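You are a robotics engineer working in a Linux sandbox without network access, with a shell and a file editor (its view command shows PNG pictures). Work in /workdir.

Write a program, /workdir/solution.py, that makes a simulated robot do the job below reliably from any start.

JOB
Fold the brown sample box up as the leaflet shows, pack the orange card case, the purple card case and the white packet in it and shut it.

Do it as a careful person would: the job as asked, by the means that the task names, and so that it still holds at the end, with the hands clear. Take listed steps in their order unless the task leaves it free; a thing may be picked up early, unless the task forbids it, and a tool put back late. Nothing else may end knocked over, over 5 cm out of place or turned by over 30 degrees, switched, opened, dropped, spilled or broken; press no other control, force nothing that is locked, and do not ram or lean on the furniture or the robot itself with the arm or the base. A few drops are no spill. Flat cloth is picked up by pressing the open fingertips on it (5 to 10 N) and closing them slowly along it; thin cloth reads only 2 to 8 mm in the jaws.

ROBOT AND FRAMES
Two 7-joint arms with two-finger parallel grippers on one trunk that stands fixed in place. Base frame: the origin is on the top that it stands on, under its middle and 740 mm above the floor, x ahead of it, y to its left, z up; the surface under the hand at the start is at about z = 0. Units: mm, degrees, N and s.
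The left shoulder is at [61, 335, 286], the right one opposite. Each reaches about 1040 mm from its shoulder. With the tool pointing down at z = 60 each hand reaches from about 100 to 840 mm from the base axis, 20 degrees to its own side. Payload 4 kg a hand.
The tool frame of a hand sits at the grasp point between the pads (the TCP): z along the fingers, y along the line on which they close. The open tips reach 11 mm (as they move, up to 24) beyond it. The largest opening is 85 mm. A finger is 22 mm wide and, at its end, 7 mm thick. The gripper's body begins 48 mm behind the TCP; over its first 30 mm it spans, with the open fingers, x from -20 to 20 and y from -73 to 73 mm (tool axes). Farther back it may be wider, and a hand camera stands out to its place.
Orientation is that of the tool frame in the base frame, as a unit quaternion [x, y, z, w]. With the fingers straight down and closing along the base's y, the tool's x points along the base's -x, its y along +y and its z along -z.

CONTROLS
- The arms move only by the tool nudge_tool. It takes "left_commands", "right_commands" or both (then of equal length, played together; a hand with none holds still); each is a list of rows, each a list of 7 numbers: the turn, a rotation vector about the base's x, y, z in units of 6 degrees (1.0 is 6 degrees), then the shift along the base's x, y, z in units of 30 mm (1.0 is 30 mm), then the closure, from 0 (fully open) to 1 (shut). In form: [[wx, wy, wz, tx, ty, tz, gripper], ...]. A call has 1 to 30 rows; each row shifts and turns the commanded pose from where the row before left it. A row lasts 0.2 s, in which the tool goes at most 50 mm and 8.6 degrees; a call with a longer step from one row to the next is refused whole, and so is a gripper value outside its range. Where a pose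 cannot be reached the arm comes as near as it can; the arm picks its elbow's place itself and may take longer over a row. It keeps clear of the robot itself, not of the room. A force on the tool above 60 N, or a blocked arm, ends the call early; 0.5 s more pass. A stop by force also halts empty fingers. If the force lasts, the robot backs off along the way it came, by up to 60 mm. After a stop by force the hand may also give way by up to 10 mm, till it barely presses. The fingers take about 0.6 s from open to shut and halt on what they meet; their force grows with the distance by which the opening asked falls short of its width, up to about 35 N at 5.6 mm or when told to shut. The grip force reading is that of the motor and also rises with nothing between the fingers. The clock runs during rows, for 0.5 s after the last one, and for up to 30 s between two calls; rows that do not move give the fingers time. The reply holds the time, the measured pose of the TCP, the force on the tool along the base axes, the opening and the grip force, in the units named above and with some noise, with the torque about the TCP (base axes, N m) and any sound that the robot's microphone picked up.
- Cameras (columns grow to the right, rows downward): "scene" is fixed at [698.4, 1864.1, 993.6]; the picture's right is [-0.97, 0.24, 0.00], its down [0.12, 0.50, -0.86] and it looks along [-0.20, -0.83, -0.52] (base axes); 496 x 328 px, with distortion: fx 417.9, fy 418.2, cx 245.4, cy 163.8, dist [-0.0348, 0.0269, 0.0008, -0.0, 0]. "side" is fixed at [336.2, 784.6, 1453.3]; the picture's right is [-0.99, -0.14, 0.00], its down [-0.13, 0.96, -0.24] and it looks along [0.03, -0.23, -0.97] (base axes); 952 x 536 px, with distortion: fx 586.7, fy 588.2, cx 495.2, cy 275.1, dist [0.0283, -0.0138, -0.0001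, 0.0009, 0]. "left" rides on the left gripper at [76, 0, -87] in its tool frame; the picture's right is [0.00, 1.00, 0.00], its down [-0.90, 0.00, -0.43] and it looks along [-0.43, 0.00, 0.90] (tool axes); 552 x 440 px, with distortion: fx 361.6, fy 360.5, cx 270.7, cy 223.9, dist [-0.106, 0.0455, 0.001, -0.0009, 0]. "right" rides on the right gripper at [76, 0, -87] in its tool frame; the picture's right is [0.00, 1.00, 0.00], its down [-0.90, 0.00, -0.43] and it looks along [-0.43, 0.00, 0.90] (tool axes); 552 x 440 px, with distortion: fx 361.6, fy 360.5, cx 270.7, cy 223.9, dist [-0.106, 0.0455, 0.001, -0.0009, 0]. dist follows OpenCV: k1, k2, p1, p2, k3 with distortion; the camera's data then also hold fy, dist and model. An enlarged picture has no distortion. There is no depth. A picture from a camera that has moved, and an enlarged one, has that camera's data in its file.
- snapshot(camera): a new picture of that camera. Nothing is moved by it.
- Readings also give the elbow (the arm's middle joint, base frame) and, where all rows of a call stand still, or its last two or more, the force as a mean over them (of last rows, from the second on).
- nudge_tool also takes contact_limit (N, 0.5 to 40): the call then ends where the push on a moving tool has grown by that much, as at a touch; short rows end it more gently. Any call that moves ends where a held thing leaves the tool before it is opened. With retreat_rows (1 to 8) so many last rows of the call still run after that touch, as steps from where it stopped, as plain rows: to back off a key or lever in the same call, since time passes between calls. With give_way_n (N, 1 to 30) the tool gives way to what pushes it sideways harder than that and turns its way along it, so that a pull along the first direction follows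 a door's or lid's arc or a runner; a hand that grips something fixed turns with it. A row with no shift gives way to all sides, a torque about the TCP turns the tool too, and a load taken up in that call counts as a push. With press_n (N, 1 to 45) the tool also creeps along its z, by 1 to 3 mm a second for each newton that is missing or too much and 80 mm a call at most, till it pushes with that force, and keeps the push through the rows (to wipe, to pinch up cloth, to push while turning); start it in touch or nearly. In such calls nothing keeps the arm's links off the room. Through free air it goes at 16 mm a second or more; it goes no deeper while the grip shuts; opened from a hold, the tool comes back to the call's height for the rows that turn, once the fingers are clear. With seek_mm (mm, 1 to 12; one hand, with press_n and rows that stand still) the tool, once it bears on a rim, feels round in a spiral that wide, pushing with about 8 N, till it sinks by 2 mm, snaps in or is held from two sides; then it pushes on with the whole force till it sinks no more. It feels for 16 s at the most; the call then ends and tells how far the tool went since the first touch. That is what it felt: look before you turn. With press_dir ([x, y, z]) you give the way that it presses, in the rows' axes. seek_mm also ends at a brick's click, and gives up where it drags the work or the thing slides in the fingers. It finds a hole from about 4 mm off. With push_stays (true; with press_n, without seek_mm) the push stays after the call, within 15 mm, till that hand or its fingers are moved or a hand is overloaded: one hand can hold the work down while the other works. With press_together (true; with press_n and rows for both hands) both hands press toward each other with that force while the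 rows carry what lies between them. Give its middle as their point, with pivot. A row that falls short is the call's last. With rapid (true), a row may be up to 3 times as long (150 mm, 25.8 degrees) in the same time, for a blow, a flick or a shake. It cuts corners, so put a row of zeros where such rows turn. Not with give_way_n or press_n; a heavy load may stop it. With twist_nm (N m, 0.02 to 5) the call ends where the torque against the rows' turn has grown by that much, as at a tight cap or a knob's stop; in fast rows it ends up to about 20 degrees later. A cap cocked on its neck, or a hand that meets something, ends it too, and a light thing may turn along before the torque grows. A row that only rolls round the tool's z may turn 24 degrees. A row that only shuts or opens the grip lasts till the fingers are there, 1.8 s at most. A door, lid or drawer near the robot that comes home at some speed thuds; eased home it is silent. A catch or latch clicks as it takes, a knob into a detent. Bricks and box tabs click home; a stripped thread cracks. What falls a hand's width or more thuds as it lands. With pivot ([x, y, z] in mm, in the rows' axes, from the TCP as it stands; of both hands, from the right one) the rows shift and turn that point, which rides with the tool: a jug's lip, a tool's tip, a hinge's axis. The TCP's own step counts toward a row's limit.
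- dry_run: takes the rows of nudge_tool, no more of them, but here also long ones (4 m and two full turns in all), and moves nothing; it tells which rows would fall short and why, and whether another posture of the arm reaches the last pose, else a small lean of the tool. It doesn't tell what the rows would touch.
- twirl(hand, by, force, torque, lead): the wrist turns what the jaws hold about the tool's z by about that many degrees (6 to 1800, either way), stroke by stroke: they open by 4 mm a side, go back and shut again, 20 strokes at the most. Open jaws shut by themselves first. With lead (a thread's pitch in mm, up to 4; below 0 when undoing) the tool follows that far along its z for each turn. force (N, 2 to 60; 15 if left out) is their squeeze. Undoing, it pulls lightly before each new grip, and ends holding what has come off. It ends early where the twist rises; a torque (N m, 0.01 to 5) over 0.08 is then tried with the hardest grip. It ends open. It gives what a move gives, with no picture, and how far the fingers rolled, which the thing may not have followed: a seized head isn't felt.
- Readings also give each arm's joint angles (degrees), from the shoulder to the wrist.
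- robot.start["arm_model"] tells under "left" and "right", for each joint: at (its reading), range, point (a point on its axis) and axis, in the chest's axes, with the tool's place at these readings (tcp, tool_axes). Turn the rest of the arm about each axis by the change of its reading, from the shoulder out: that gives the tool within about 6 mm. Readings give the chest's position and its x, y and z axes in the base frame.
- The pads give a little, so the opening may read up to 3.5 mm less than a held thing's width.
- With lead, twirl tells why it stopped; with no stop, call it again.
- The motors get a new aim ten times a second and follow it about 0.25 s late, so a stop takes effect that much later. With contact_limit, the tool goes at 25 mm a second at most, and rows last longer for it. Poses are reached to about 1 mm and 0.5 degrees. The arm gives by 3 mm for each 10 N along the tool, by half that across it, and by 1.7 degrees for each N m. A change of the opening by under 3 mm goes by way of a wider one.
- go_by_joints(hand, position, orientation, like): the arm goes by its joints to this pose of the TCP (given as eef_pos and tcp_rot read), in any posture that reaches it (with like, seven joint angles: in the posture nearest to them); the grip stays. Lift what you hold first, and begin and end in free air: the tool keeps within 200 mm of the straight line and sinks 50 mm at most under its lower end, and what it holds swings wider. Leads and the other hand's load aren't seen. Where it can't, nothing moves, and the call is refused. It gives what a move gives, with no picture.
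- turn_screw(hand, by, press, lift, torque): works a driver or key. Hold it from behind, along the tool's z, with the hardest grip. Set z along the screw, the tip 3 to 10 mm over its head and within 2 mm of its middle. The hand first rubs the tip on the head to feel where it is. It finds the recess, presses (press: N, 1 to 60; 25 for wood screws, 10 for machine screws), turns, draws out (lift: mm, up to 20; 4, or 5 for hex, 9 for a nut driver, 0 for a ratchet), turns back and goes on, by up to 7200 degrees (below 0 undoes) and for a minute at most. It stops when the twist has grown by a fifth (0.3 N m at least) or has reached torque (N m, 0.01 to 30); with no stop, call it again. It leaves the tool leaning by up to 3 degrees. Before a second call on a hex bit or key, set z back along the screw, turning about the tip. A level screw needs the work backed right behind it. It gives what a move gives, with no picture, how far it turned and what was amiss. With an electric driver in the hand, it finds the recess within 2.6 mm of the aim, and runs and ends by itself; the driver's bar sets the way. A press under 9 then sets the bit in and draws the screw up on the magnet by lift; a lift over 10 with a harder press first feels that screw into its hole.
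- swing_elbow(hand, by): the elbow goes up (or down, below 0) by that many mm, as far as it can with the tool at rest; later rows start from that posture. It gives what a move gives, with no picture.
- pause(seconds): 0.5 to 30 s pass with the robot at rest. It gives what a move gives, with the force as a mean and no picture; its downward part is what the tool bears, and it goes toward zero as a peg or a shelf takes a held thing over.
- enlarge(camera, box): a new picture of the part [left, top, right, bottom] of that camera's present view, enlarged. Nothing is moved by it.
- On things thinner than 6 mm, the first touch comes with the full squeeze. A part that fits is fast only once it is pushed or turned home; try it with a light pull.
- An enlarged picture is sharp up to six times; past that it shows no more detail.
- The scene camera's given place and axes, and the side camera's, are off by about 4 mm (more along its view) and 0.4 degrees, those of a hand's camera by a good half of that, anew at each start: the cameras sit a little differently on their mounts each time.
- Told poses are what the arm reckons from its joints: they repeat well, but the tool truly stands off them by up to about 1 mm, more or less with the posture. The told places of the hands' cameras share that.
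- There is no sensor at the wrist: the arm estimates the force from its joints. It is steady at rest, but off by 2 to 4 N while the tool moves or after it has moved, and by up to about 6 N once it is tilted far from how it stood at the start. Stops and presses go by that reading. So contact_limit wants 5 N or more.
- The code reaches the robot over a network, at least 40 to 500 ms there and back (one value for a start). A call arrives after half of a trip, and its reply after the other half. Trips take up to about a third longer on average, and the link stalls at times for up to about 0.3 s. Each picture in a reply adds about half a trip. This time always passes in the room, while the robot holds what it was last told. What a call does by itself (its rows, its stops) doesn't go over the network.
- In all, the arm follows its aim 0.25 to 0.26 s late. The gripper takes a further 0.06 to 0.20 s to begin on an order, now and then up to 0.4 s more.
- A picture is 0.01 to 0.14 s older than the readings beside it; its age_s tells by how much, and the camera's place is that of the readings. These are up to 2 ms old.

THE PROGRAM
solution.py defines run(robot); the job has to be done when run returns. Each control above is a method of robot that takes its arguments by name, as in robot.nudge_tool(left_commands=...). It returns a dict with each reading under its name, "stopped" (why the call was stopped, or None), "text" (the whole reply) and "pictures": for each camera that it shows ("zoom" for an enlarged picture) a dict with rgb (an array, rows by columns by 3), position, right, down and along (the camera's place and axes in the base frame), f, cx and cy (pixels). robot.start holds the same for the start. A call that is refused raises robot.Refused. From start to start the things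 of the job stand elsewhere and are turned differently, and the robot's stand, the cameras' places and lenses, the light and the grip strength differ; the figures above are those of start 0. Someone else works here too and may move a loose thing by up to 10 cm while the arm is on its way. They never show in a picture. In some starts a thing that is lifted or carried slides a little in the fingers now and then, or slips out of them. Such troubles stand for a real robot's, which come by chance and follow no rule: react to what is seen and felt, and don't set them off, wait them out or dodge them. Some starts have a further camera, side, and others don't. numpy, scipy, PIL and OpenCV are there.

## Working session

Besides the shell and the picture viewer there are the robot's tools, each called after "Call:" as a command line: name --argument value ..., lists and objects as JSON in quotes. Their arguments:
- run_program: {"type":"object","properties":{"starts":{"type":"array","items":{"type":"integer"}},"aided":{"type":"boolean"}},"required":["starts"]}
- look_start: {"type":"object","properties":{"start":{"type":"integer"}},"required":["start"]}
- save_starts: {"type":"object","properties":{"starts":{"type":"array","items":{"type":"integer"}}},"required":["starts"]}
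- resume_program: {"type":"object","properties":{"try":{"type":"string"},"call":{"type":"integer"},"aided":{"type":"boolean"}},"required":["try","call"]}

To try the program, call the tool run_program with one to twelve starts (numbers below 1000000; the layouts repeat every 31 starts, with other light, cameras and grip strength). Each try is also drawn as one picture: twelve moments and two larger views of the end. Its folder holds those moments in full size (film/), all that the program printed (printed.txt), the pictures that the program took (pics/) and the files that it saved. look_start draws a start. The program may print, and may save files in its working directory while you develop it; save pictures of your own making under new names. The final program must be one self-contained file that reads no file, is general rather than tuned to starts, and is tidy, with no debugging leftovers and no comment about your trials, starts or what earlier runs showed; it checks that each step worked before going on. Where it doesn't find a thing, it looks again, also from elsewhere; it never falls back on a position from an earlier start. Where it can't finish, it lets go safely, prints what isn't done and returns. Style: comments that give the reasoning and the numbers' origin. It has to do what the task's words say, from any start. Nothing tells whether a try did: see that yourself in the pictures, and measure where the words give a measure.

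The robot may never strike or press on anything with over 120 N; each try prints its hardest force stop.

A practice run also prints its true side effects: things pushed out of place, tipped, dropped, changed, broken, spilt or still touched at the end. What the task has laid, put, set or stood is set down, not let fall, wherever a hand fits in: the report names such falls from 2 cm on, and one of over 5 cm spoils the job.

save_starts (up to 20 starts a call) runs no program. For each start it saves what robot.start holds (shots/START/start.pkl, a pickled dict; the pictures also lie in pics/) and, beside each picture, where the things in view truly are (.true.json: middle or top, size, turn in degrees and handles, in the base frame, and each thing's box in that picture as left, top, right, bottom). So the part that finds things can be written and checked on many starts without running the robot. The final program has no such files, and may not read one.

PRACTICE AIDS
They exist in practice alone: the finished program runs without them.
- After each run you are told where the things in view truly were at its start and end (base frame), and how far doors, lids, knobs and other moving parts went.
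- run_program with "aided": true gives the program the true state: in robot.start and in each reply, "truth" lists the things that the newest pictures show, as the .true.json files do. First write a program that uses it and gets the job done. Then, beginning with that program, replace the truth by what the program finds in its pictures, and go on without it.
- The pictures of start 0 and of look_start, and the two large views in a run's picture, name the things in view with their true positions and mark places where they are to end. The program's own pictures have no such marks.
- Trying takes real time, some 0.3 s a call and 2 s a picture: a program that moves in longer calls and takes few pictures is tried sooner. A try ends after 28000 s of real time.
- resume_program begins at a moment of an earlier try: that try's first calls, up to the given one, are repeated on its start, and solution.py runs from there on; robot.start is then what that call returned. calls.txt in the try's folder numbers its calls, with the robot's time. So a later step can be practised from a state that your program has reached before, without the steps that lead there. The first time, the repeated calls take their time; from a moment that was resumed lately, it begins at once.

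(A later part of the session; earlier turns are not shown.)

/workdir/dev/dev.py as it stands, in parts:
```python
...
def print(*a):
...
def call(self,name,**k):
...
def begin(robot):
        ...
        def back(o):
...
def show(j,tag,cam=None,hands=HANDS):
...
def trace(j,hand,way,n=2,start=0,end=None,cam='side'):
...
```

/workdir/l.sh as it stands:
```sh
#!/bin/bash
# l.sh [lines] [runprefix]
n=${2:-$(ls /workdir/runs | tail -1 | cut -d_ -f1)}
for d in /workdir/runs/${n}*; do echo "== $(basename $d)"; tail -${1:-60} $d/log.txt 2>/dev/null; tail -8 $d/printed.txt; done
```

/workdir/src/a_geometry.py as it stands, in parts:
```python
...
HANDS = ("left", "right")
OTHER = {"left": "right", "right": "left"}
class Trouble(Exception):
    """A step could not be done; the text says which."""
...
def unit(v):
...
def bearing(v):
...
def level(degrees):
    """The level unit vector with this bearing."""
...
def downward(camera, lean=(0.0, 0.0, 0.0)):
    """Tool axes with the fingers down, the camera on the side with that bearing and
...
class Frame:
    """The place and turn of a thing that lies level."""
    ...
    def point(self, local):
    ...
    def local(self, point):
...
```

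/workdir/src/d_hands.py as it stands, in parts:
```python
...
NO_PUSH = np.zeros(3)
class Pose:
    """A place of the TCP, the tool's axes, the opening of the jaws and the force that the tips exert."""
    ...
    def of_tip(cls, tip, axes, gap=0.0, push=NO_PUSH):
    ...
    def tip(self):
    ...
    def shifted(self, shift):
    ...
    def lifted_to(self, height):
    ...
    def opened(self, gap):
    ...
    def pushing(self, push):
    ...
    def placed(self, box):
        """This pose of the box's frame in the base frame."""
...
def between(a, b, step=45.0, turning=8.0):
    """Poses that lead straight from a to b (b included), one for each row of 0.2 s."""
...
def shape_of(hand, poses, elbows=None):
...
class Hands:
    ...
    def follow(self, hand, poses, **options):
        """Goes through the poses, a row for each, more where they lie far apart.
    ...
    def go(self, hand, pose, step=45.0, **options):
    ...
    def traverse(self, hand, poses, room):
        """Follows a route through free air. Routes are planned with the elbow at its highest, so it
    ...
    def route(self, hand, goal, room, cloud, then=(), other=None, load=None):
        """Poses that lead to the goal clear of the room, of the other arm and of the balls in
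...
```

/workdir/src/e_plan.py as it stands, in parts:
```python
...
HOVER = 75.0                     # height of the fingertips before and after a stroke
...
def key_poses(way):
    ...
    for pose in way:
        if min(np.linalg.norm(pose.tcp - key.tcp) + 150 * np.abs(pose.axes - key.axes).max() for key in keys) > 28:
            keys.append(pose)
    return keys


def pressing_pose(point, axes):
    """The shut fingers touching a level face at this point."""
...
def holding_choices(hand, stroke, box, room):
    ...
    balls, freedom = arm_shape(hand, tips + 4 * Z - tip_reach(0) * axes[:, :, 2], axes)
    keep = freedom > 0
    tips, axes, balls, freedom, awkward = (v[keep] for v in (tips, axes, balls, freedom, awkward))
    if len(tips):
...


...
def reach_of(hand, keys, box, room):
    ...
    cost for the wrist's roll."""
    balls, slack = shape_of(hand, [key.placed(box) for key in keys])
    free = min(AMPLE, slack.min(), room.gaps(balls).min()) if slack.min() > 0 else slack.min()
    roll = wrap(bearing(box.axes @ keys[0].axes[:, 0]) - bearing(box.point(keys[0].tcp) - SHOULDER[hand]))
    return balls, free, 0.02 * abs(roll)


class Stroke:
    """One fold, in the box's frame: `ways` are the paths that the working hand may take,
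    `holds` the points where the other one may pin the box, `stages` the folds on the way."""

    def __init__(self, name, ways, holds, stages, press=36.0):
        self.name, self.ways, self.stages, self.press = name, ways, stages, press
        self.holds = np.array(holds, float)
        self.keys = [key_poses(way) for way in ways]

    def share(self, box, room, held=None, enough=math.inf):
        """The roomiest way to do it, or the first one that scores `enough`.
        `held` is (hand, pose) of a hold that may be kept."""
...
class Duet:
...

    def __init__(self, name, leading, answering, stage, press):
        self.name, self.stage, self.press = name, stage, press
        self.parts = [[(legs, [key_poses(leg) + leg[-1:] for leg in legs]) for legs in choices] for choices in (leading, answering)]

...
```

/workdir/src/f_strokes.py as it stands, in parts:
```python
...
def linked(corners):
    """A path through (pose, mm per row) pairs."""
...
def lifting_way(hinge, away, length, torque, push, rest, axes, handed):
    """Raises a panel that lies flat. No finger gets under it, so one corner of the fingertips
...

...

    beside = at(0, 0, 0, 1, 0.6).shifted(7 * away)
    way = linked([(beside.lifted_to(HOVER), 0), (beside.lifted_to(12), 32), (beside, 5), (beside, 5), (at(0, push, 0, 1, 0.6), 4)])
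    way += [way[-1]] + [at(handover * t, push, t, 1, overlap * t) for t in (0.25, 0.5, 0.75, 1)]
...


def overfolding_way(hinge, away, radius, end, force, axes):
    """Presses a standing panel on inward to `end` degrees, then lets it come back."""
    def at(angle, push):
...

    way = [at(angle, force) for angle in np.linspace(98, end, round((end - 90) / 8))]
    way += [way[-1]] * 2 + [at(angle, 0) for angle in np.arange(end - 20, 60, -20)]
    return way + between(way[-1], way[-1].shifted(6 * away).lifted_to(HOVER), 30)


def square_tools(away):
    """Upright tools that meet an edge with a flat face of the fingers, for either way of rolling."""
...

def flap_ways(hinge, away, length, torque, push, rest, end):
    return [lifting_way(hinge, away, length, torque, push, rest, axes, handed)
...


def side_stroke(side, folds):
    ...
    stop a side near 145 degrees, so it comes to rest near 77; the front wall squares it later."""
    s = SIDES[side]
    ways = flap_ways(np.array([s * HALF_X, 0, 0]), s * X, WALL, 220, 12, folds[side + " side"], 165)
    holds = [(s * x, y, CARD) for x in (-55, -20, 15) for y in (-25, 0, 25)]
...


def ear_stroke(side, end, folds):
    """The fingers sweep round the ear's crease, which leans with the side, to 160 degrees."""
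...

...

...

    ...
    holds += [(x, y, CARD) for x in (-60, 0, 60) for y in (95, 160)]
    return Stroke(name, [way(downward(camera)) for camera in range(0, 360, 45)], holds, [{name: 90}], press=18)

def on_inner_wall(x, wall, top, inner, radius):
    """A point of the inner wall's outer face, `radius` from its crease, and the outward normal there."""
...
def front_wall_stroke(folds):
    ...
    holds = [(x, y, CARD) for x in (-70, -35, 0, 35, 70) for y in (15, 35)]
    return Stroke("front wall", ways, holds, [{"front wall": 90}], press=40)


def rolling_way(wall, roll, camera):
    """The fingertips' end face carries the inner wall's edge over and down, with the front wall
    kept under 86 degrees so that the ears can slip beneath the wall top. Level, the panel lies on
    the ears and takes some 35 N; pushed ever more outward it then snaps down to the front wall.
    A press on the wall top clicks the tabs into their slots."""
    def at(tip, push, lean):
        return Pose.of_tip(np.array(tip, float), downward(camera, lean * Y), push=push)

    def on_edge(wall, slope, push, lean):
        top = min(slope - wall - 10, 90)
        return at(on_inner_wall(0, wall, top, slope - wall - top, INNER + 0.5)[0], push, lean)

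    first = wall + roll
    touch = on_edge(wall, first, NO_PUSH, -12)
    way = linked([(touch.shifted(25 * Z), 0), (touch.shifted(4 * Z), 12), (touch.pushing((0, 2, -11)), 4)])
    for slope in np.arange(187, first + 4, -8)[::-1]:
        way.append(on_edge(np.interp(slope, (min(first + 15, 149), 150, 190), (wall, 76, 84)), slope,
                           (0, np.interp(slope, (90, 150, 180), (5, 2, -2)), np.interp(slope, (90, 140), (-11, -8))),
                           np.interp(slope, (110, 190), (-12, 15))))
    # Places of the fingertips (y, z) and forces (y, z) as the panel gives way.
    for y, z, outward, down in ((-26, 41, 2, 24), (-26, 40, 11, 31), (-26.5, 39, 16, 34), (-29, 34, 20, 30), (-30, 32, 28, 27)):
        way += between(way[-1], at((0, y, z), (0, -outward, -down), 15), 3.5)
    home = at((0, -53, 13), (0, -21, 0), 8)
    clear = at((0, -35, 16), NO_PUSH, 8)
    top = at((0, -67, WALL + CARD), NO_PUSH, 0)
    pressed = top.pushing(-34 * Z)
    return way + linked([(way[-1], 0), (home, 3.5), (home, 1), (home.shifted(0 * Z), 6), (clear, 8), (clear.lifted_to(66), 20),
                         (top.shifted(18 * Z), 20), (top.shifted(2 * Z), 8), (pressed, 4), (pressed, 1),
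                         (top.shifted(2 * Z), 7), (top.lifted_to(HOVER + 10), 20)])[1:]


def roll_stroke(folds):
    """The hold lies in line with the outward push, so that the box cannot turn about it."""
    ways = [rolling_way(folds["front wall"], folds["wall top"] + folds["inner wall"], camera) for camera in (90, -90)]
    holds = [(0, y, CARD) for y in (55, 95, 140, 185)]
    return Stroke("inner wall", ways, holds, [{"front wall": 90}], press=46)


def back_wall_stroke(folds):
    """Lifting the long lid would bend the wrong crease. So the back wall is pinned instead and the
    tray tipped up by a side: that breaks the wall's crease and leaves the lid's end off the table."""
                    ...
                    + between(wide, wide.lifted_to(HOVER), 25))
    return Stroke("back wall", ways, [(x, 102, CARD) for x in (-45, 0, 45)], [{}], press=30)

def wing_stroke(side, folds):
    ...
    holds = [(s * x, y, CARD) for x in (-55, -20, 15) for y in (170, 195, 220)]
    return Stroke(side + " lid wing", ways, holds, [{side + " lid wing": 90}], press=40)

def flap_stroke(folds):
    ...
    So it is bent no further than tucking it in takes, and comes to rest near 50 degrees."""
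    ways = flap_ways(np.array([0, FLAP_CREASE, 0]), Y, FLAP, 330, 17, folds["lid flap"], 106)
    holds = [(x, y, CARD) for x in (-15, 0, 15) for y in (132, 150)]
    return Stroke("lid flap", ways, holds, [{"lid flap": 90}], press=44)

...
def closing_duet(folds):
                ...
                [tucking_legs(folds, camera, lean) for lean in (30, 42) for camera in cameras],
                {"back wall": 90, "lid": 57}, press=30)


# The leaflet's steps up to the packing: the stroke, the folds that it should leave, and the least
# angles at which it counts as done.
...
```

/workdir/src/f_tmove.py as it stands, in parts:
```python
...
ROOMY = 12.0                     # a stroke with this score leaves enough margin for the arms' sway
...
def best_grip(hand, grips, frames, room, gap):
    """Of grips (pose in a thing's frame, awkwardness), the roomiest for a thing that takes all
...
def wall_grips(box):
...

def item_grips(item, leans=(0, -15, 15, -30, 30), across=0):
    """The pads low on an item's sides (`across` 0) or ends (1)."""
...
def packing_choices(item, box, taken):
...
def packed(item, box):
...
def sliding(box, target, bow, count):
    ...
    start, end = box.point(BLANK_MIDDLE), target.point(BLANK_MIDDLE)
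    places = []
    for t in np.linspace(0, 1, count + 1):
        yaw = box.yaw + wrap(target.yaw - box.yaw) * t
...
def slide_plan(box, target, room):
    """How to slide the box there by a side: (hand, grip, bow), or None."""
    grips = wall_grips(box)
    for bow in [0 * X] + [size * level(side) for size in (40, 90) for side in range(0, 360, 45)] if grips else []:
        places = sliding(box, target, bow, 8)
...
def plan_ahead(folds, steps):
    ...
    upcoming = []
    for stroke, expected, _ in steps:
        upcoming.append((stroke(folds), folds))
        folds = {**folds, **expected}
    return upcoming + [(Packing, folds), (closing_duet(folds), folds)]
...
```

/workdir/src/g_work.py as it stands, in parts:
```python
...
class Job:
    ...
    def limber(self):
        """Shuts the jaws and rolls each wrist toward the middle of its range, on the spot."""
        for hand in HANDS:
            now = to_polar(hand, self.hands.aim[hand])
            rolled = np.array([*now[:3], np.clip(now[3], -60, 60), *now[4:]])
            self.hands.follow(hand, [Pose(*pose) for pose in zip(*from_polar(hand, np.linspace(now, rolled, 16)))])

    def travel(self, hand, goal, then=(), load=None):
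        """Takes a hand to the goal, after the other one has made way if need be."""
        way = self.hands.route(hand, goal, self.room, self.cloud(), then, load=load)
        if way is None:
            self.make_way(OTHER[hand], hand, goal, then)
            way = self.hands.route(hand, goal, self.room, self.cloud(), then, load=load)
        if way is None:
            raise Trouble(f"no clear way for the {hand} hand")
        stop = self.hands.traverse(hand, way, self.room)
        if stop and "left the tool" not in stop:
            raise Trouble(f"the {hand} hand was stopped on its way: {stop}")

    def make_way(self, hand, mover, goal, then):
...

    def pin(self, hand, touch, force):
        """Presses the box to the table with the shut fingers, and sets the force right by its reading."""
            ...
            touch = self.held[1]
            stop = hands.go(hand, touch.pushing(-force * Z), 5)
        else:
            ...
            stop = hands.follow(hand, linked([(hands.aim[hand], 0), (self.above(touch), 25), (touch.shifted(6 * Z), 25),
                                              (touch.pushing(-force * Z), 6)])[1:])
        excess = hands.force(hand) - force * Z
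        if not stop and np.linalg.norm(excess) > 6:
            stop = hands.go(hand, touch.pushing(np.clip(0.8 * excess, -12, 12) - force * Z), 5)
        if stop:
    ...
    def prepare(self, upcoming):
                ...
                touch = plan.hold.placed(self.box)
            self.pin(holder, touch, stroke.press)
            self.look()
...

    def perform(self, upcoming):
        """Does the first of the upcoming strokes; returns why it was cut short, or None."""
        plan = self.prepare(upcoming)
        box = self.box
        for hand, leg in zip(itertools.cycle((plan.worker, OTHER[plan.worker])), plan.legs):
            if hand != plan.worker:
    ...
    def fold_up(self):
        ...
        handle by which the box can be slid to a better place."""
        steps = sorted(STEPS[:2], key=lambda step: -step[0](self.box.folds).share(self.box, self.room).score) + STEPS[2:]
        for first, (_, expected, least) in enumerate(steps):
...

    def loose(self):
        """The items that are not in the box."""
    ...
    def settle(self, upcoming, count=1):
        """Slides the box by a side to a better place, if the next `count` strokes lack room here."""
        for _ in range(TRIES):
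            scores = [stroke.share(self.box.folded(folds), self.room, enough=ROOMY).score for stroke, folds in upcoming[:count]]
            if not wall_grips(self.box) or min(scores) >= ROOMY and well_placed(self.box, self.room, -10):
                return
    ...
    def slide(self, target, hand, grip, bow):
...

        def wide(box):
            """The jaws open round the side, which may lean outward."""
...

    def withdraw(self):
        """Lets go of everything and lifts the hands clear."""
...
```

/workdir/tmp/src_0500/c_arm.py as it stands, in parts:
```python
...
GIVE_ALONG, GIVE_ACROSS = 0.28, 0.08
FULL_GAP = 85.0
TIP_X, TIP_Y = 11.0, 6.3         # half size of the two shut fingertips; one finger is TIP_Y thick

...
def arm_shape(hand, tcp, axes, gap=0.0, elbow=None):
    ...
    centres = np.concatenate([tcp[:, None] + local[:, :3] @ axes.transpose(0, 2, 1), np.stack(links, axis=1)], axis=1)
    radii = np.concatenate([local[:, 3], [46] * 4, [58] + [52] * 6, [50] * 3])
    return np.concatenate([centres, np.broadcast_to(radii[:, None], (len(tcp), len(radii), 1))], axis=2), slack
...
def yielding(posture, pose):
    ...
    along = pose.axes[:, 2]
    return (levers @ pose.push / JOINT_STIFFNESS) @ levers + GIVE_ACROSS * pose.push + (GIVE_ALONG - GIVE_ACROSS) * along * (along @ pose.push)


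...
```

```bash
cd /workdir; cat dev/g1.py dev/g2.py dev/g3.py; cat tmp/t5.py tmp/t3b.py; cat tools/off.py
```

```text
Job.look=true_look
def main(robot):
    j=begin(robot); H=j.hands
    if j.key[1]==92:
        p=STEPS[0][0](j.box.folds).share(j.box,j.room,j.held); trace(j,p.worker,p.legs[0],1,3,24)
    if j.key[1]==186:
        p=STEPS[5][0](j.box.folds).share(j.box,j.room,j.held); trace(j,p.worker,p.legs[0],2,4)
    if j.key[1]==104:
        p=STEPS[0][0](j.box.folds).share(j.box,j.room,j.held); h=OTHER[p.worker]; t=p.hold.placed(j.box); print(h,r1(p.hold.tip),p.hold.axes[:,2],H.reply[h+'_joint angles'])
        H.go(h,t.shifted(6*Z),25)
        for f in range(6,48,6):
            r=H.go(h,t.pushing(-f*Z),6); print(f,r,'lead',H.lead[h].round(1),'dev',(H.measured(h).tcp-t.tcp).round(1),H.force(h),H.reply[h+'_joint angles'])
            if r: print(H.reply['text']); break
Job.look=quick_look
def main(robot):
    j=begin(robot); H=j.hands; truth(j,'scene'); name='right side'
    k=STEPS[1][0](j.box.folds); p=k.share(j.box,j.room,j.held); w=p.worker
    print('ok',name,fold_now(j,name))
    for i in (2,3,6,7,0,1,4,5):
        way=[q.placed(j.box) for q in k.ways[i]]
        balls,free,_=reach_of(w,k.keys[i],j.box,j.room)
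        if free<3 or gaps(balls[:,:-4],H.shape(OTHER[w])).min()<5: print(i,'skip'); continue
        j.travel(w,way[0]); out=f'way {i} cam {bearing(k.ways[i][0].axes[:,0]):.0f}:'
        for dz in (0,1,-1):
            P=[q.shifted(dz*Z).pushing(q.push) for q in way]
            if i==2 and dz==0: trace(j,w,k.ways[i],1,6,22,cam=None)
            else: H.follow(w,P[:22])
            m=H.measured(w); out+=f' dz{dz}: {fold_now(j,name):.0f} z{m.tip[2]-P[21].tip[2]:.1f} f{r1(H.force(w)@j.box.axes)}'
            H.follow(w,linked([(H.aim[w],0),(way[21].shifted(j.box.axes@(14,0,0)),8),(way[0],25)])[1:])
        print(out,'rest',fold_now(j,name))
    way=[q.placed(j.box) for q in p.legs[0]]; j.travel(w,way[0])
    for t in range(3):
        H.follow(w,way); j.look({name:76})
        if j.box.folds[name]>60: break
    axes=p.legs[0][0].axes
    for end,force in ((165,12),(170,18),(175,24),(178,30)):
        way=overfolding_way(np.array([HALF_X,0,0]),X,38,end,force,axes); n=round((end-90)/8)+2
        for q,a in zip(way[:n],np.r_[np.linspace(98,end,n-2),end,end]): q.push=q.push*np.interp(a,(130,160),(4/force,1))
        first=way[0].shifted(25*X); way=[q.placed(j.box) for q in linked([(first.lifted_to(HOVER),0),(first,20),(way[0],8)])[:-1]+way]; n+=len(way)-len(overfolding_way(np.array([HALF_X,0,0]),X,38,end,force,axes))
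        r=H.follow(w,way[:n]); show(j,f'end {end} force {force} {r}',hands=[w]); H.follow(w,way[n:]); show(j,'rest',hands=[w])
Job.look=quick_look
def main(robot):
    j=begin(robot); H=j.hands; truth(j,'scene')
    if j.key[1]==104:
        p=STEPS[0][0](j.box.folds).share(j.box,j.room,j.held); h=OTHER[p.worker]; t=p.hold.placed(j.box)
        H.go(h,t.shifted(6*Z),25); H.go(h,t.pushing(-10*Z),6); d=unit(H.lead[h])
        def rep(tag,r): print(tag,'t',r['clock'],r['stopped'],'dev',(H.measured(h).tcp-t.tcp).round(1),H.force(h),'|',r['text'].splitlines()[-1][:200] if 'stops so' not in r['text'].splitlines()[-1] else '')
        rep('pre',H.reply); still=[0,0,0,0,0,0,1]
        rep('press',H.call('nudge_tool',**{h+'_commands':[still]*8},press_n=40,press_dir=[*map(float,d)],push_stays=True))
        rep('pause',H.call('pause',seconds=2))
        rep('other',H.call('nudge_tool',**{OTHER[h]+'_commands':[[0,0,0,0,0,.2,1]]*3}))
        rep('press again',H.call('nudge_tool',**{h+'_commands':[still]*8},press_n=45,press_dir=[*map(float,d)],push_stays=True))
        rep('pause',H.call('pause',seconds=2))
        rep('up1',H.call('nudge_tool',**{h+'_commands':[[0,0,0,0,0,.1,1]]}))
        rep('up2',H.call('nudge_tool',**{h+'_commands':[[0,0,0,0,0,.5,1]]}))
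        return
    j.look(); U=plan_ahead(j.box.folds,STEPS[:1]); p=j.prepare(U); w=p.worker; axes=p.legs[0][0].axes
    for t in range(4):
        way=overfolding_way(np.array([-HALF_X,0,0]),-X,38,165,8,axes); n=round(75/8)+2
        first=way[0].shifted(-25*X); pre=linked([(first.lifted_to(HOVER),0),(first,20),(way[0],8)])[:-1]; way=[q.placed(j.box) for q in pre+way]; n+=len(pre)
        r=H.follow(w,way[:n]); show(j,f'pump {r}',hands=[w]); H.follow(w,way[n:]); show(j,'rest',hands=[w])
    j.look()
    for i in (2,3,4):
        j.perform(plan_ahead(j.box.folds,STEPS[i:])); j.look(STEPS[i][1])
    p=j.prepare(plan_ahead(j.box.folds,STEPS[5:])); trace(j,p.worker,p.legs[0],3,9,cam='scene')
from t3b import *
for n in map(int,sys.argv[1:]):
    t0=time.time()
    room=room_of(n); B=Box(*POSES[str(n)]); items=[Item(k,*c,y) for k,(c,y) in R[n][4].items()]
    sc=[STEPS[i][0](B.folds).share(B,room).score for i in(0,1)]; first=int(np.argmax(sc))
    steps=[STEPS[first],STEPS[1-first]]+STEPS[2:]; out=f'{n} {np.round(sc)}'
    U0=plan_ahead(B.folds,steps)
    for k in range(len(U0)):
        U=U0[k:]; B=B.folded(U[0][1]); cnt=2 if U[0][0] is Packing else 1
        s=min(st.share(B.folded(f),room).score for st,f in U[:cnt])
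        if k and (s<ROOMY or not well_placed(B,room,-10)):
            t=time.time(); f=work_place(B,U,room,items)
            if f is None: out+=' NO PLACE'; break
            out+=f" |move {f[0].origin[:2].round()} {f[0].yaw:.0f} {f[1][0][0]} ({time.time()-t:.0f}s)"
            P=sliding(B,f[0],f[1][2],8)
            for it in list(items):
                if in_the_way(it,P,10) or in_the_way(it,[f[0]],45):
                    p=max((parking_place(it,h,room,P,[o for o in items if o is not it]) for h in HANDS),key=lambda p:p[0])
                    out+=' park' if p[1] else ' NOPARK'
                    if p[1]: items[items.index(it)]=p[1]
            B=f[0]; s=U[0][0].share(B,room).score
        out+=' %d'%s
        if U[0][0] is Packing:
            for it in items:
                places,grips=packing_choices(it,B,[])
                out+=' [%d]'%max(best_grip(h,grips,[it,p],room,85)[0] for h in HANDS for p in places)
    print(out,'(%ds)'%(time.time()-t0),flush=True)
import sys; sys.path.insert(0,'/workdir/tools')
from off import *
R=pickle.load(open('/workdir/tmp/rooms.pkl','rb'))
def room_of(n):
    T,wall,leaf,_,it=R[n]
    return Room(T,[-wall[None]+(0,0,0,10),leaf])
import sys,json,pickle,glob,time,builtins
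import numpy as np
exec(''.join(open(f).read() for f in sorted(glob.glob('/workdir/src/*.py'))))
POSES=json.load(open('/workdir/tools/poses.json'))
class FakeRobot:
    def __init__(s,n): s.start=pickle.load(open(f'/workdir/shots/{n}/start.pkl','rb'))
def start_views(n,cams=('scene','side')):
    r=FakeRobot(n); H=Hands(r); balls=np.vstack([H.shape(h) for h in HANDS]+[MAST_BALLS])
    return [View(r.start['pictures'][c],balls) for c in cams if c in r.start['pictures']]
def truths(n):
    T={}
    for f in glob.glob(f'/workdir/shots/{n}/pics/*.true.json'):
        for t in json.load(open(f))['things']: T[t['name']]=t
    return T
def sheet(ims,nx,w,name='/workdir/tmp/m.png'):
    ims=[cv2.resize(i,(w,int(w*ims[0].shape[0]/ims[0].shape[1])),interpolation=cv2.INTER_AREA) for i in ims]
    while len(ims)%nx: ims.append(ims[0]*0)
    cv2.imwrite(name,np.vstack([np.hstack(ims[i:i+nx]) for i in range(0,len(ims),nx)])[...,::-1])
def line(im,v,P,c,closed=True,k=1):
    P=np.array(P,float); Q=np.vstack([np.linspace(a,b,8) for a,b in zip(P,np.roll(P,-1,0) if closed else P[1:])])
    cv2.polylines(im,[np.round(((v.pixels(Q)+.5)*k-.5)*8).astype(np.int32)],False,c,1,cv2.LINE_AA,3)
def corners(T):
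    return [np.r_[np.linalg.solve(np.array([T[i,:2],T[(i+1)%4,:2]]),[T[i,3],T[(i+1)%4,3]]),0] for i in range(4)]
```

```bash
cd /workdir && cat tools/sub.py && cat > tmp/p1.py <<'E'
import sys; sys.path.insert(0,'/workdir/tools')
from sub import sub
# arms
sub('src/c_arm.py','[46] * 4, [58] + [52] * 6, [50] * 3])','[53] * 4, [60] * 7, [62] * 3])')
sub('src/c_arm.py','''FULL_GAP = 85.0
''','''MOST_LEAD = 35.0                 # the robot counts as blocked when it is sent 40 mm beyond where it is
FULL_GAP = 85.0
''')
sub('src/c_arm.py','''    return (levers @ pose.push / JOINT_STIFFNESS) @ levers + GIVE_ACROSS * pose.push + (GIVE_ALONG - GIVE_ACROSS) * along * (along @ pose.push)
''','''    lead = (levers @ pose.push / JOINT_STIFFNESS) @ levers + GIVE_ACROSS * pose.push + (GIVE_ALONG - GIVE_ACROSS) * along * (along @ pose.push)
    return lead * MOST_LEAD / max(np.linalg.norm(lead), MOST_LEAD)


def strength(hand, tips, pushes):
    """A score like a clearance: 12 where the arm just gives these pushes within its lead, and 0
    where a tenth is missing. The give grows with the square of the distance from the shoulder."""
    force = np.maximum(np.linalg.norm(pushes, axis=-1), 1.0)
    furthest = 1000 * np.sqrt((MOST_LEAD / force - GIVE_ALONG) / 1.55)
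    return 12 + (furthest - np.linalg.norm((tips - SHOULDER[hand])[:, :2], axis=1)) / 4
''')
# planning
sub('src/e_plan.py','''np.linalg.norm(pose.tcp - key.tcp) + 150 * np.abs(pose.axes - key.axes).max() for key in keys) > 28:''',
'''np.linalg.norm(pose.tcp - key.tcp) + 150 * np.abs(pose.axes - key.axes).max()
               + np.linalg.norm(pose.push - key.push) for key in keys) > 30:''')
sub('src/e_plan.py','''    keep = freedom > 0
''','''    freedom = np.minimum(freedom, strength(hand, tips, stroke.push))
    keep = freedom > 0
''')
sub('src/e_plan.py','''    balls, slack = shape_of(hand, [key.placed(box) for key in keys])
''','''    balls, slack = shape_of(hand, [key.placed(box) for key in keys])
    slack = np.minimum(slack, strength(hand, balls[:, 0, :3], [key.push for key in keys]))
''')
sub('src/e_plan.py','''    """One fold, in the box's frame: `ways` are the paths that the working hand may take,
    `holds` the points where the other one may pin the box, `stages` the folds on the way."""

    def __init__(self, name, ways, holds, stages, press=36.0):
        self.name, self.ways, self.stages, self.press = name, ways, stages, press
        self.holds = np.array(holds, float)
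''','''    """One fold, in the box's frame. `ways` are the paths that the working hand may take, `holds` the
    points where the other one may pin the box with its `push`. `stages` are the folds on the way,
    `leaves` those that it should leave, and `least` those that must be reached, in their sum."""

    def __init__(self, name, ways, holds, push, stages, leaves, least):
        self.name, self.ways, self.stages, self.leaves, self.least = name, ways, stages, leaves, least
        self.holds, self.push = np.array(holds, float), np.array(push, float)
''')
sub('src/e_plan.py','''    def share(self, box, room, held=None, enough=math.inf):
        """The roomiest way''','''    def done(self, folds):
        return sum(folds[name] - angle for name, angle in self.least.items()) >= 0

    def share(self, box, room, held=None, enough=math.inf):
        """The roomiest way''')
sub('src/e_plan.py','''    def __init__(self, name, leading, answering, stage, press):
        self.name, self.stage, self.press = name, stage, press
''','''    def __init__(self, name, leading, answering, push, stage):
        self.name, self.push, self.stage = name, np.array(push, float), stage
''')
# strokes
f='src/f_strokes.py'
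sub(f,"beside = at(0, 0, 0, 1, 0.6).shifted(7 * away)","beside = at(0, 0, 0, 1, 0.2).shifted(7 * away)")
sub(f,"(at(0, push, 0, 1, 0.6), 4)])","(at(0, push, 0, 1, 0.2), 4)])")
sub(f,'''def overfolding_way(hinge, away, radius, end, force, axes):
    """Presses a standing panel on inward to `end` degrees, then lets it come back."""''','''def overfolding_way(hinge, away, radius, end, force, axes, presses):
    """Presses a standing panel on inward to `end` degrees and lets it come back, so many times."""''')
sub(f,'''    way = [at(angle, force) for angle in np.linspace(98, end, round((end - 90) / 8))]
    way += [way[-1]] * 2 + [at(angle, 0) for angle in np.arange(end - 20, 60, -20)]
    return way + between''','''    way = [at(angle, force) for angle in np.linspace(98, end, round((end - 90) / 8))]
    way = (way + [way[-1]] * 2 + [at(angle, 0) for angle in np.arange(end - 20, 60, -20)] + [at(84, 0)]) * presses
    return way[:-1] + between''')
sub(f,"between(way[-1], way[-1].shifted(6 * away).lifted_to(HOVER), 30)","between(way[-2], way[-2].shifted(6 * away).lifted_to(HOVER), 30)")
s=open(f).read()
a=s.index('def flap_ways'); b=s.index('def ear_stroke')
s=s[:a]+'''def flap_ways(hinge, away, length, torque, push, rest, end, force, presses=1):
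    return [lifting_way(hinge, away, length, torque, push, rest, axes, handed)
            + overfolding_way(hinge, away, length - 7, end, force, axes, presses)
            for axes, handed in square_tools(away)]


def braced(press, away):
    """The holding hand's push. The table grips with 0.42 of it; leaning on the box with a quarter
    of it, against the other hand's push to come, makes that 0.67."""
    return press * (0.25 * away - Z)


def side_stroke(side, folds):
    """A crease springs back to about 0.63 * (furthest angle - 20 degrees), and a little less far with
    each press. The ears, bent back by the floor, stop a side near 150 degrees; three presses leave
    it nearly upright, as the roll needs it. Past upright an ear would catch in a slot."""
    s, name = SIDES[side], side + " side"
    ways = flap_ways(np.array([s * HALF_X, 0, 0]), s * X, WALL, 220, 12, folds[name], 165, 8, 3 if folds[name] < 70 else 1)
    holds = [(s * x, y, CARD) for x in (-55, -20, 15) for y in (-25, 0, 25)]
    return Stroke(name, ways, holds, braced(28, s * X), [{name: 90}, {name: 137}],
                  {name: 87, side + " front ear": -35, side + " back ear": -35}, {name: 81})


'''+s[b:]
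a=s.index('def rolling_way'); b=s.index('def back_wall_stroke')
s=s[:a]+'''def rolling_way(wall, roll, camera):
    """The fingertips' end face carries the inner wall's edge over, with the front wall kept near
    70 degrees, till the panel lies level on the ears. Pressed down there, it tips over their top
    edge and draws the front wall up. It is pushed home against them, and a press on the wall top
    clicks the tabs into their slots."""
    def at(tip, push, lean):
        return Pose.of_tip(np.array(tip, float), downward(camera, lean * Y), push=push)

    def on_edge(wall, slope, push, lean):
        top = min(slope - wall - 10, 95)
        return at(on_inner_wall(0, wall, top, slope - wall - top, INNER + np.interp(slope, (120, 170), (0.5, 5.5)))[0], push, lean)

    first = wall + roll
    if first < 205:
        touch = on_edge(wall, first, NO_PUSH, np.interp(first, (110, 190), (-12, 15)))
        way = linked([(touch.shifted(25 * Z), 0), (touch.shifted(4 * Z), 12), (touch.pushing((0, 2, -11)), 4)])
        for slope in np.arange(178, first + 4, -8)[::-1]:
            way.append(on_edge(np.interp(slope, (min(first + 15, 149), 150, 178), (wall, 72, 70)), slope,
                               (0, np.interp(slope, (90, 150, 180), (5, 2, -2)), np.interp(slope, (90, 140), (-11, -8))),
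                               np.interp(slope, (110, 190), (-12, 15))))
    else:
        way = linked([(at((0, -32, HOVER), NO_PUSH, 15), 0), (at((0, -32, 52), NO_PUSH, 15), 12)])
    # Places of the fingertips (y, z) and forces (y, z) as the panel gives way.
    for y, z, outward, down in ((-32, 47, 3, 12), (-33, 42, 5, 26), (-35, 36, 10, 28), (-37, 30, 14, 26), (-39, 22, 14, 18), (-43, 14, 14, 8)):
        way += between(way[-1], at((0, y, z), (0, -outward, -down), 15), 3.5)
    home = at((0, -54, 12), (0, -27, -5), 8)
    clear = at((0, -35, 16), NO_PUSH, 8)
    top = at((0, -67, WALL + CARD), NO_PUSH, 0)
    pressed = top.pushing(-28 * Z)
    return way + linked([(way[-1], 0), (home, 3.5), (home, 1), (home, 1), (home.shifted(0 * Z), 6), (clear, 8), (clear.lifted_to(66), 20),
                         (top.shifted(18 * Z), 20), (top.shifted(2 * Z), 8), (pressed, 4), (pressed, 1),
                         (top.shifted(2 * Z), 7), (top.lifted_to(HOVER + 10), 20)])[1:]


def roll_stroke(folds):
    """The hold lies in line with the outward push, so that the box cannot turn about it."""
    ways = [rolling_way(folds["front wall"], folds["wall top"] + folds["inner wall"], camera) for camera in (90, -90)]
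    holds = [(0, y, CARD) for y in (55, 95, 140, 185)]
    squared = dict.fromkeys(("front wall", "wall top", "inner wall", "left side", "right side", "left front ear", "right front ear"), 90)
    return Stroke("inner wall", ways, holds, (0, 12, -40), [{"front wall": 90}], squared, {"front wall": 87, "wall top": 86, "inner wall": 87})


'''+s[b:]
s=s[:s.index("# The leaflet's steps up to")]+'''# The leaflet's steps up to the packing.
STEPS = ([functools.partial(side_stroke, side) for side in SIDES]
         + [functools.partial(ear_stroke, side, "front") for side in SIDES] + [front_wall_stroke, roll_stroke]
         + [functools.partial(ear_stroke, side, "back") for side in SIDES] + [back_wall_stroke]
         + [functools.partial(wing_stroke, side) for side in SIDES] + [flap_stroke])
SHUT = {"back wall": 88, "lid": 92, "lid flap": 87}
'''
open(f,'w').write(s)
sub(f,'''    return Stroke(name, [way(downward(camera)) for camera in range(0, 360, 45)], holds, [{name: 90}], press=18)''',
'''    return Stroke(name, [way(downward(camera)) for camera in range(0, 360, 45)], holds, -18 * Z, [{name: 90}],
                  {name: 80, side + " side": lean - 8 * (end == "front")}, {name: 64})''')
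sub(f,'''Stroke("front wall", ways, holds, [{"front wall": 90}], press=40)''','''Stroke("front wall", ways, holds, braced(33, -Y), [{"front wall": 90}], {"front wall": 52, "wall top": 20}, {"front wall": 44, "wall top": 10})''')
sub(f,'''[(x, 102, CARD) for x in (-45, 0, 45)], [{}], press=30)''','''[(x, 102, CARD) for x in (-45, 0, 45)], -30 * Z, [{}],
                  {"back wall": 9, "lid": 5}, {"back wall": 5, "lid": 2})''')
sub(f,'''    s = SIDES[side]
    ways = flap_ways(np.array([s * LID_X, 197, 0]), s * X, FLAP, 200, 13, folds[side + " lid wing"], 177)''','''    s, name = SIDES[side], side + " lid wing"
    ways = flap_ways(np.array([s * LID_X, 197, 0]), s * X, FLAP, 200, 13, folds[name], 177, 5)''')
sub(f,'''Stroke(side + " lid wing", ways, holds, [{side + " lid wing": 90}], press=40)''','''Stroke(name, ways, holds, braced(32, s * X), [{name: 90}], {name: 89}, {name: 85})''')
sub(f,'''folds["lid flap"], 106)''','''folds["lid flap"], 106, 8.25)''')
sub(f,'''Stroke("lid flap", ways, holds, [{"lid flap": 90}], press=44)''','''Stroke("lid flap", ways, holds, braced(36, Y), [{"lid flap": 90}], {"lid flap": 51}, {"lid flap": 38})''')
sub(f,'''{"back wall": 90, "lid": 57}, press=30)''','''-30 * Z, {"back wall": 90, "lid": 57})''')
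# moving the box
f='src/f_tmove.py'
sub(f,'''    for stroke, expected, _ in steps:
        upcoming.append((stroke(folds), folds))
        folds = {**folds, **expected}''','''    for step in steps:
        upcoming.append((step(folds), folds))
        folds = {**folds, **upcoming[-1][0].leaves}''')
sub(f,'''def item_grips(''','''def dragging_grips():
    """The shut fingertips on the floor. They grip the card better than the table does (0.6 against
    0.42), so that the flat blank follows them, though it does not turn with them."""
    return [(pressing_pose(np.array([x, y, CARD]), downward(camera)), 0.03 * abs(x))
            for x in (-70, 0, 70) for y in (-35, 35) for camera in range(0, 360, 60)]


def item_grips(''')
sub(f,'''    """How to slide the box there by a side: (hand, grip, bow), or None."""
    grips = wall_grips(box)
    for bow in [0 * X] + [size * level(side) for size in (40, 90) for side in range(0, 360, 45)] if grips else []:''','''    """How to slide the box there: (hand, grip, bow), or None."""
    grips = wall_grips(box) or dragging_grips()
    for bow in [0 * X] + [size * level(side) for size in (40, 90) for side in range(0, 360, 45)]:''')
sub(f,'''    places = []
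    for x, y, yaw in chance.uniform((120, -480, -125), (700, 480, 125), (25000, 3)):''','''    places, turning = [], 125 if wall_grips(box) else 0
    for x, y, yaw in chance.uniform((120, -480, -turning), (700, 480, turning), (25000, 3)):''')
f='src/g_work.py'
sub(f,'''        way = self.hands.route(hand, goal, self.room, self.cloud(), then, load=load)
        if way is None:
            self.make_way(OTHER[hand], hand, goal, then)
            way = self.hands.route(hand, goal, self.room, self.cloud(), then, load=load)
        if way is None:
            raise Trouble(f"no clear way for the {hand} hand")
        stop = self.hands.traverse(hand, way, self.room)
        if stop and "left the tool" not in stop:
            raise Trouble(f"the {hand} hand was stopped on its way: {stop}")
''','''        stop = None
        for _ in range(TRIES):
            way = None if stop else self.hands.route(hand, goal, self.room, self.cloud(), then, load=load)
            if way is None:
                self.make_way(OTHER[hand], hand, goal, then)
                way = self.hands.route(hand, goal, self.room, self.cloud(), then, load=load)
            if way is None:
                raise Trouble(f"no clear way for the {hand} hand")
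            stop = self.hands.traverse(hand, way, self.room)
            if not stop or load is not None and "left the tool" in stop:
                return
            self.hands.call("swing_elbow", hand=hand, by=250)
        raise Trouble(f"the {hand} hand was stopped on its way: {stop}")
''')
sub(f,"def pin(self, hand, touch, force):","def pin(self, hand, touch, push):")
sub(f,"stop = hands.go(hand, touch.pushing(-force * Z), 5)","stop = hands.go(hand, touch.pushing(push), 5)")
sub(f,"(touch.pushing(-force * Z), 6)])[1:])","(touch.pushing(push * Z / 2), 6), (touch.pushing(push), 6)])[1:])")
sub(f,"excess = hands.force(hand) - force * Z","excess = hands.force(hand) + push")
sub(f,"touch.pushing(np.clip(0.8 * excess, -12, 12) - force * Z)","touch.pushing(push + np.clip(0.8 * excess, -12, 12))")
sub(f,"self.pin(holder, touch, stroke.press)","self.pin(holder, touch, self.box.axes @ stroke.push)")
sub(f,'''    def perform(self, upcoming):
        """Does the first of the upcoming strokes; returns why it was cut short, or None."""
        plan = self.prepare(upcoming)
        box = self.box
''','''    def perform(self, upcoming, higher=0.0):
        """Does the first of the upcoming strokes; returns why it was cut short, or None."""
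        plan = self.prepare(upcoming)
        box = Frame(*self.box.origin[:2], self.box.yaw, higher)
''')
s=open(f).read()
a=s.index('        steps = sorted(STEPS[:2]'); b=s.index('    def loose(')
s=s[:a]+'''        steps = sorted(STEPS[:2], key=lambda step: -step(self.box.folds).share(self.box, self.room).score) + STEPS[2:]
        for first in range(len(steps)):
            # The card is 3 mm thick and the hand's height is known to 1 mm, so further tries vary it.
            for higher in (0.0, 1.0, -0.7, 0.5, 0.0):
                upcoming = plan_ahead(self.box.folds, steps[first:])
                stroke = upcoming[0][0]
                self.perform(upcoming, higher)
                self.look(stroke.leaves)
                if stroke.done(self.box.folds):
                    break
            else:
                raise Trouble(f"the {stroke.name} would not fold")

'''+s[b:]
a=s.index('        def wide(box):'); b=s.index('    def withdraw(')
s=s[:a]+'''        pinching = bool(wall_grips(planned))

        def ready(box):
            """The jaws open round the side, which may lean outward; or the fingertips just over the floor."""
            pose = grip.placed(box)
            return pose.opened(56).shifted(8 * np.sign(grip.tcp[0]) * box.axes[:, 0]) if pinching else pose.shifted(5 * Z)

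        self.travel(hand, ready(planned).lifted_to(HOVER), [grip.placed(place) for place in places[::4] + [target]])
        self.look()
        if moved(planned, self.box) > 20 or any(in_the_way(item, places[::3], 0) for item in self.loose()):
            return
        start, inside = self.box, [item for item in self.items.values() if packed(item, self.box)]
        way = [grip.placed(place) for place in sliding(start, target if pinching else target.at(*target.origin[:2], start.yaw), bow, count)]
        if not pinching:
            way = [b.pushing(12 * (0.42 * unit(b.tcp - a.tcp) - Z)) for a, b in zip(way[:1] + way, way)]
        hands = self.hands
        stop = hands.follow(hand, linked([(hands.aim[hand], 0), (ready(start), 20), (way[0], 2)])[1:] + [way[0]] * 2)
        stop = stop or hands.follow(hand, way + way[-1:])
        turned = hands.aim[hand].axes @ grip.axes.T
        self.box = start.at(*(hands.aim[hand].tcp - turned @ grip.tcp)[:2], bearing(turned[:, 0]))
        for item in inside:
            self.items[item.name] = Item(item.name, *self.box.point(start.local(item.origin))[:2], item.yaw + self.box.yaw - start.yaw, CARD)
        hands.go(hand, ready(self.box), 2)
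        hands.go(hand, ready(self.box).lifted_to(HOVER), 20)
        self.look()

'''+s[b:]
s=s[:s.index('        for hand in HANDS:\n            self.hands.go(hand, self.hands.aim[hand].lifted_to(HOVER + 75), 25)')]+'''        for hand in HANDS:
            way = self.hands.route(hand, self.hands.aim[hand].lifted_to(HOVER + 60), self.room, self.cloud())
            if way:
                self.hands.traverse(hand, way, self.room)
'''
open(f,'w').write(s)
sub(f,'''"""Slides the box by a side to a better place''','''"""Slides the box to a better place''')
sub(f,"if not wall_grips(self.box) or min(scores) >= ROOMY and","if min(scores) >= ROOMY and")
E
python3 tmp/p1.py && cat > tmp/t5.py <<'E'
from t3b import *
for n in map(int,sys.argv[1:]):
    t0=time.time()
    room=room_of(n); B=Box(*POSES[str(n)]); items=[Item(k,*c,y) for k,(c,y) in R[n][4].items()]
    sc=[STEPS[i](B.folds).share(B,room).score for i in(0,1)]; first=int(np.argmax(sc))
    steps=[STEPS[first],STEPS[1-first]]+STEPS[2:]; out=f'{n} {np.round(sc)}'
    U0=plan_ahead(B.folds,steps)
    for k in range(len(U0)):
        U=U0[k:]; B=B.folded(U[0][1]); cnt=2 if U[0][0] is Packing else 1
        s=min(st.share(B.folded(f),room).score for st,f in U[:cnt])
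        if (s<ROOMY or not well_placed(B,room,-10)):
            t=time.time(); f=work_place(B,U,room,items)
            if f is None: out+=' NO PLACE %d'%s; continue
            out+=f" |move {f[0].origin[:2].round()} {f[0].yaw:.0f} {f[1][0][0]} ({time.time()-t:.0f}s)"
            P=sliding(B,f[0],f[1][2],8)
            for it in list(items):
                if in_the_way(it,P,10) or in_the_way(it,[f[0]],45):
                    p=max((parking_place(it,h,room,P,[o for o in items if o is not it]) for h in HANDS),key=lambda p:p[0])
                    out+=' park' if p[1] else ' NOPARK'
                    if p[1]: items[items.index(it)]=p[1]
            B=f[0]; s=U[0][0].share(B,room).score
        out+=' %d'%s
        if U[0][0] is Packing:
            for it in items:
                places,grips=packing_choices(it,B,[])
                out+=' [%d]'%max(best_grip(h,grips,[it,p],room,85)[0] for h in HANDS for p in places)
    print(out,'(%ds)'%(time.time()-t0),flush=True)
E
cat > dev/g5.py <<'E'
Job.look=quick_look
def main(robot):
    j=begin(robot); H=j.hands
    k=STEPS[5](j.box.folds); j.pin(j.held[0],j.held[1],j.box.axes@k.push); show(j,'pinned','scene')
    way=k.ways[0]; n=[i for i,p in enumerate(way) if p.tip[2]<16][0]
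    trace(j,'left',way,3,n-2,cam='scene')
E
./b.sh dev/g5.py 061_start26 177; ls runs | tail -4
cd tmp; (OMP_NUM_THREADS=1 timeout 1500 python3 t5.py 0 1 2 6 7 12 16 26 3 13 > t5a.txt 2>&1 &)
```

```text
def sub(f,a,b,n=1):
    f=f if f.startswith('/') else '/workdir/'+f
    s=open(f).read(); assert a in s,(f,a); open(f,'w').write(s.replace(a,b,n))
state 178 for 177
060_start0
061_start26
062_start26
063_start26
```

Call:
resume_program --try "061_start26" --call 177 --aided true

```text
start 26: the program ran to its end; ended at 397 s after 18 calls; force stops 0; side effects: samples lid is still touched; picture: runs/064_start26/film.png
truly, at the start (base frame, mm): brown sample box middle [218.0, 77.0, 2.0], turned 172.0 degrees; orange card case middle [474.0, -4.0, 9.0], turned -36.0 degrees; brown sample box inside top [218.0, 75.0, 3.0], turned 172.0 degrees; purple card case middle [364.0, -264.0, 9.0], turned -152.0 degrees; white packet middle [483.0, -217.0, 10.0], turned -101.0 degrees; brown sample box left front ear middle [374.0, 152.0, 2.0], turned to -0.0 degrees (shut 90.0, open 0.0); brown sample box left side middle [361.0, 56.0, 2.0], turned to 0.0 degrees (shut 90.0, open 0.0); brown sample box left back ear middle [347.0, -36.0, 2.0], turned to 0.0 degrees (shut 90.0, open 0.0); brown sample box front wall middle [231.0, 170.0, 2.0], turned to -0.0 degrees (shut 90.0, open 0.0); brown sample box wall top middle [235.0, 196.0, 2.0], turned to -0.0 degrees (shut 90.0, open 0.0); brown sample box inner wall middle [239.0, 221.0, 2.0], turned to -0.0 degrees (shut 90.0, open 0.0); brown sample box left lid wing middle [324.0, -127.0, 2.0], turned to 0.0 degrees (shut 90.0, open 0.0); brown sample box back wall middle [204.0, -16.0,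 2.0], turned to -0.0 degrees (shut 90.0, open 0.0); brown sample box lid flap middle [179.0, -188.0, 2.0], turned to 0.0 degrees (shut 90.0, open 0.0); brown sample box lid middle [191.0, -104.0, 2.0], turned to -0.0 degrees (shut 90.0, open 0.0); brown sample box right front ear middle [89.0, 194.0, 2.0], turned to -0.0 degrees (shut 90.0, open 0.0)
truly, at the end (base frame, mm): brown sample box middle [432.0, -131.0, 2.0], turned -173.0 degrees; orange card case middle [704.0, -271.0, 9.0], turned -69.0 degrees; brown sample box inside top [432.0, -132.0, 3.0], turned -173.0 degrees; purple card case middle [354.0, -516.0, 9.0], turned 164.0 degrees; white packet middle [494.0, -514.0, 10.0], turned -139.0 degrees; brown sample box lid middle [454.0, -313.0, 1.0], turned to 0.7 degrees (shut 90.0, open 0.0); brown sample box wall top middle [424.0, -62.0, 47.0], turned to 86.4 degrees (shut 90.0, open 0.0); brown sample box inner wall middle [424.0, -66.0, 25.0], turned to 92.7 degrees (shut 90.0, open 0.0); brown sample box front wall middle [423.0, -59.0, 24.0], turned to 89.3 degrees (shut 90.0, open 0.0); brown sample box lid flap middle [464.0, -397.0, 2.0], turned to 0.3 degrees (shut 90.0, open 0.0); brown sample box back wall middle [443.0, -224.0, 2.0], turned to -1.0 degrees (shut 90.0, open 0.0); brown sample box right front ear middle [332.0, -74.0, 24.0], turned to 89.6 degrees (shut 90.0, open 0.0); brown sample box left front ear middle [516.0, -51.0, 24.0], turned to 89.6 degrees (shut 90.0, open 0.0); brown sample box left lid wing middle [587.0, -299.0, 2.0], turned to 0.3 degrees (shut 90.0, open 0.0); brown sample box right lid wing middle [321.0, -331.0, 2.0], turned to 0.2 degrees (shut 90.0, open 0.0); brown sample box right side middle [311.0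, -145.0, 25.0], turned to 90.2 degrees (shut 90.0, open 0.0)
truly, parts that move: brown sample box left front ear turns from 90 (shut) to 0 (open) degrees: -0 at the start, -0 to 89.6 on the way, 89.6 at the end; brown sample box left side turns from 90 (shut) to 0 (open) degrees: 0 at the start, 0 to 90.3 on the way, 90.2 at the end; brown sample box left back ear turns from 90 (shut) to 0 (open) degrees: 0 at the start, -38 to 0 on the way, -38 at the end; brown sample box front wall turns from 90 (shut) to 0 (open) degrees: -0 at the start, -0 to 89.9 on the way, 89.3 at the end; brown sample box wall top turns from 90 (shut) to 0 (open) degrees: -0 at the start, -0 to 86.4 on the way, 86.4 at the end; brown sample box inner wall turns from 90 (shut) to 0 (open) degrees: -0 at the start, -0 to 108.4 on the way, 92.7 at the end; brown sample box left lid wing turns from 90 (shut) to 0 (open) degrees: 0 at the start, 0 to 0.3 on the way, 0.3 at the end; brown sample box back wall turns from 90 (shut) to 0 (open) degrees: -0 at the start, -1.2 to -0 on the way, -1 at the end
```

```bash
cd /workdir && ./l.sh; cat tmp/t5a.txt
```

```text
== 064_start26
resume ('061_start26', 177)
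[180] pinned t=372 box [431.7, -132.0] y-173.2 FW=46 WT=25 IW=4 LFE=80 LBE=-38 RFE=80 | l [0.4, -119.1, 105.4] f[-1, 0, 2] | r [1.2, 184.9, 4.6] f[1, -11, 38]
[181] ready t=372 box [431.7, -132.0] y-173.2 FW=46 WT=25 IW=4 LFE=80 LBE=-38 RFE=80 | l [0.4, -119.1, 105.4] f[-1, 0, 2] | r [1.2, 184.9, 4.6] f[1, -11, 38]
[183] 36 d[0.0, -0.2] 0.0 FW=89 WT=77 IW=92 LS=90 LFE=90 LBE=0 RS=90 RFE=90 | l [1.7, -46.9, 12.8] f[0, 7, 7]
[184] 39 aim [-0.0, -42.2, 15.6] p[0, -14, -10] lead 16  d[0.0, -0.2] 0.0  | l [1.5, -47.0, 11.9] f[0, 9, 7]
[185] 42 aim [-0.0, -46.2, 13.4] p[0, -18, -7] lead 18  d[0.0, -0.2] 0.0  | l [1.3, -47.1, 11.9] f[1, 16, 7]
[186] 45 aim [-0.0, -50.9, 12.5] p[0, -23, -6] lead 22  d[-0.0, -0.8] 0.0 WT=71 IW=103 | l [1.2, -50.1, 12.7] f[0, 24, 6]
[187] 48 aim [0.0, -54.0, 12.0] p[0, -27, -5] lead 25  d[-0.3, -1.6] -0.0 WT=72 IW=108 | l [0.8, -54.9, 12.3] f[1, 26, 6]
[188] 51 aim [0.0, -54.0, 12.0] p[0, -9, -2] lead 8  d[-0.3, -1.6] -0.0 WT=73 IW=107 | l [0.7, -54.8, 11.8] f[0, 9, 0]
[189] 54 aim [0.0, -41.3, 14.7] p[0, 0, 0] lead 0  d[-0.3, -1.6] -0.0 IW=106 | l [0.6, -42.2, 14.8] f[-1, 0, 0]
[190] 57 aim [0.0, -35.0, 49.3] p[0, 0, 0] lead 0  d[-0.3, -1.6] -0.0  | l [0.3, -36.1, 49.4] f[-1, 0, 1]
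[191] 60 aim [0.0, -67.0, 66.0] p[0, 0, 0] lead 0  d[-0.2, -1.6] 0.0 LS=0 | l [0.3, -67.6, 66.0] f[0, -1, 0]
[192] 63 aim [0.0, -67.0, 49.6] p[0, 0, -6] lead 4  d[-0.2, -1.6] 0.0 WT=76 IW=102 | l [0.2, -67.6, 49.7] f[0, -1, 8]
   TEXT 193 heard: click, click
[193] 66 aim [0.0, -67.0, 48.4] p[0, 0, -22] lead 16  d[-0.2, -1.3] -0.1 WT=85 IW=94 | l [0.2, -67.3, 48.5] f[0, 0, 24]
[194] 69 aim [0.0, -67.0, 48.7] p[0, 0, -19] lead 14  d[-0.2, -1.3] -0.1 WT=86 IW=93 | l [0.2, -67.3, 48.4] f[-1, 0, 21]
[195] 72 aim [0.0, -67.0, 67.5] p[0, 0, 0] lead 0  d[-0.2, -1.3] -0.1  | l [0.1, -67.7, 67.6] f[-1, 0, 1]
[196] 75 aim [0.0, -67.0, 85.0] p[0, 0, 0] lead 0  d[-0.2, -1.3] -0.1  | l [0.1, -68.2, 85.3] f[0, 0, 1]
0 [0. 0.] |move [453. 340.] -115 r (13s) park park 22 21 16 23 |move [335. 254.] -59 l (9s) park 28 18 |move [337. 402.] -170 l (15s) 15 14 29 34 12 19 |move [404. 326.] 130 l (3s) 30 [30] [30] [5] 24 (41s)
```

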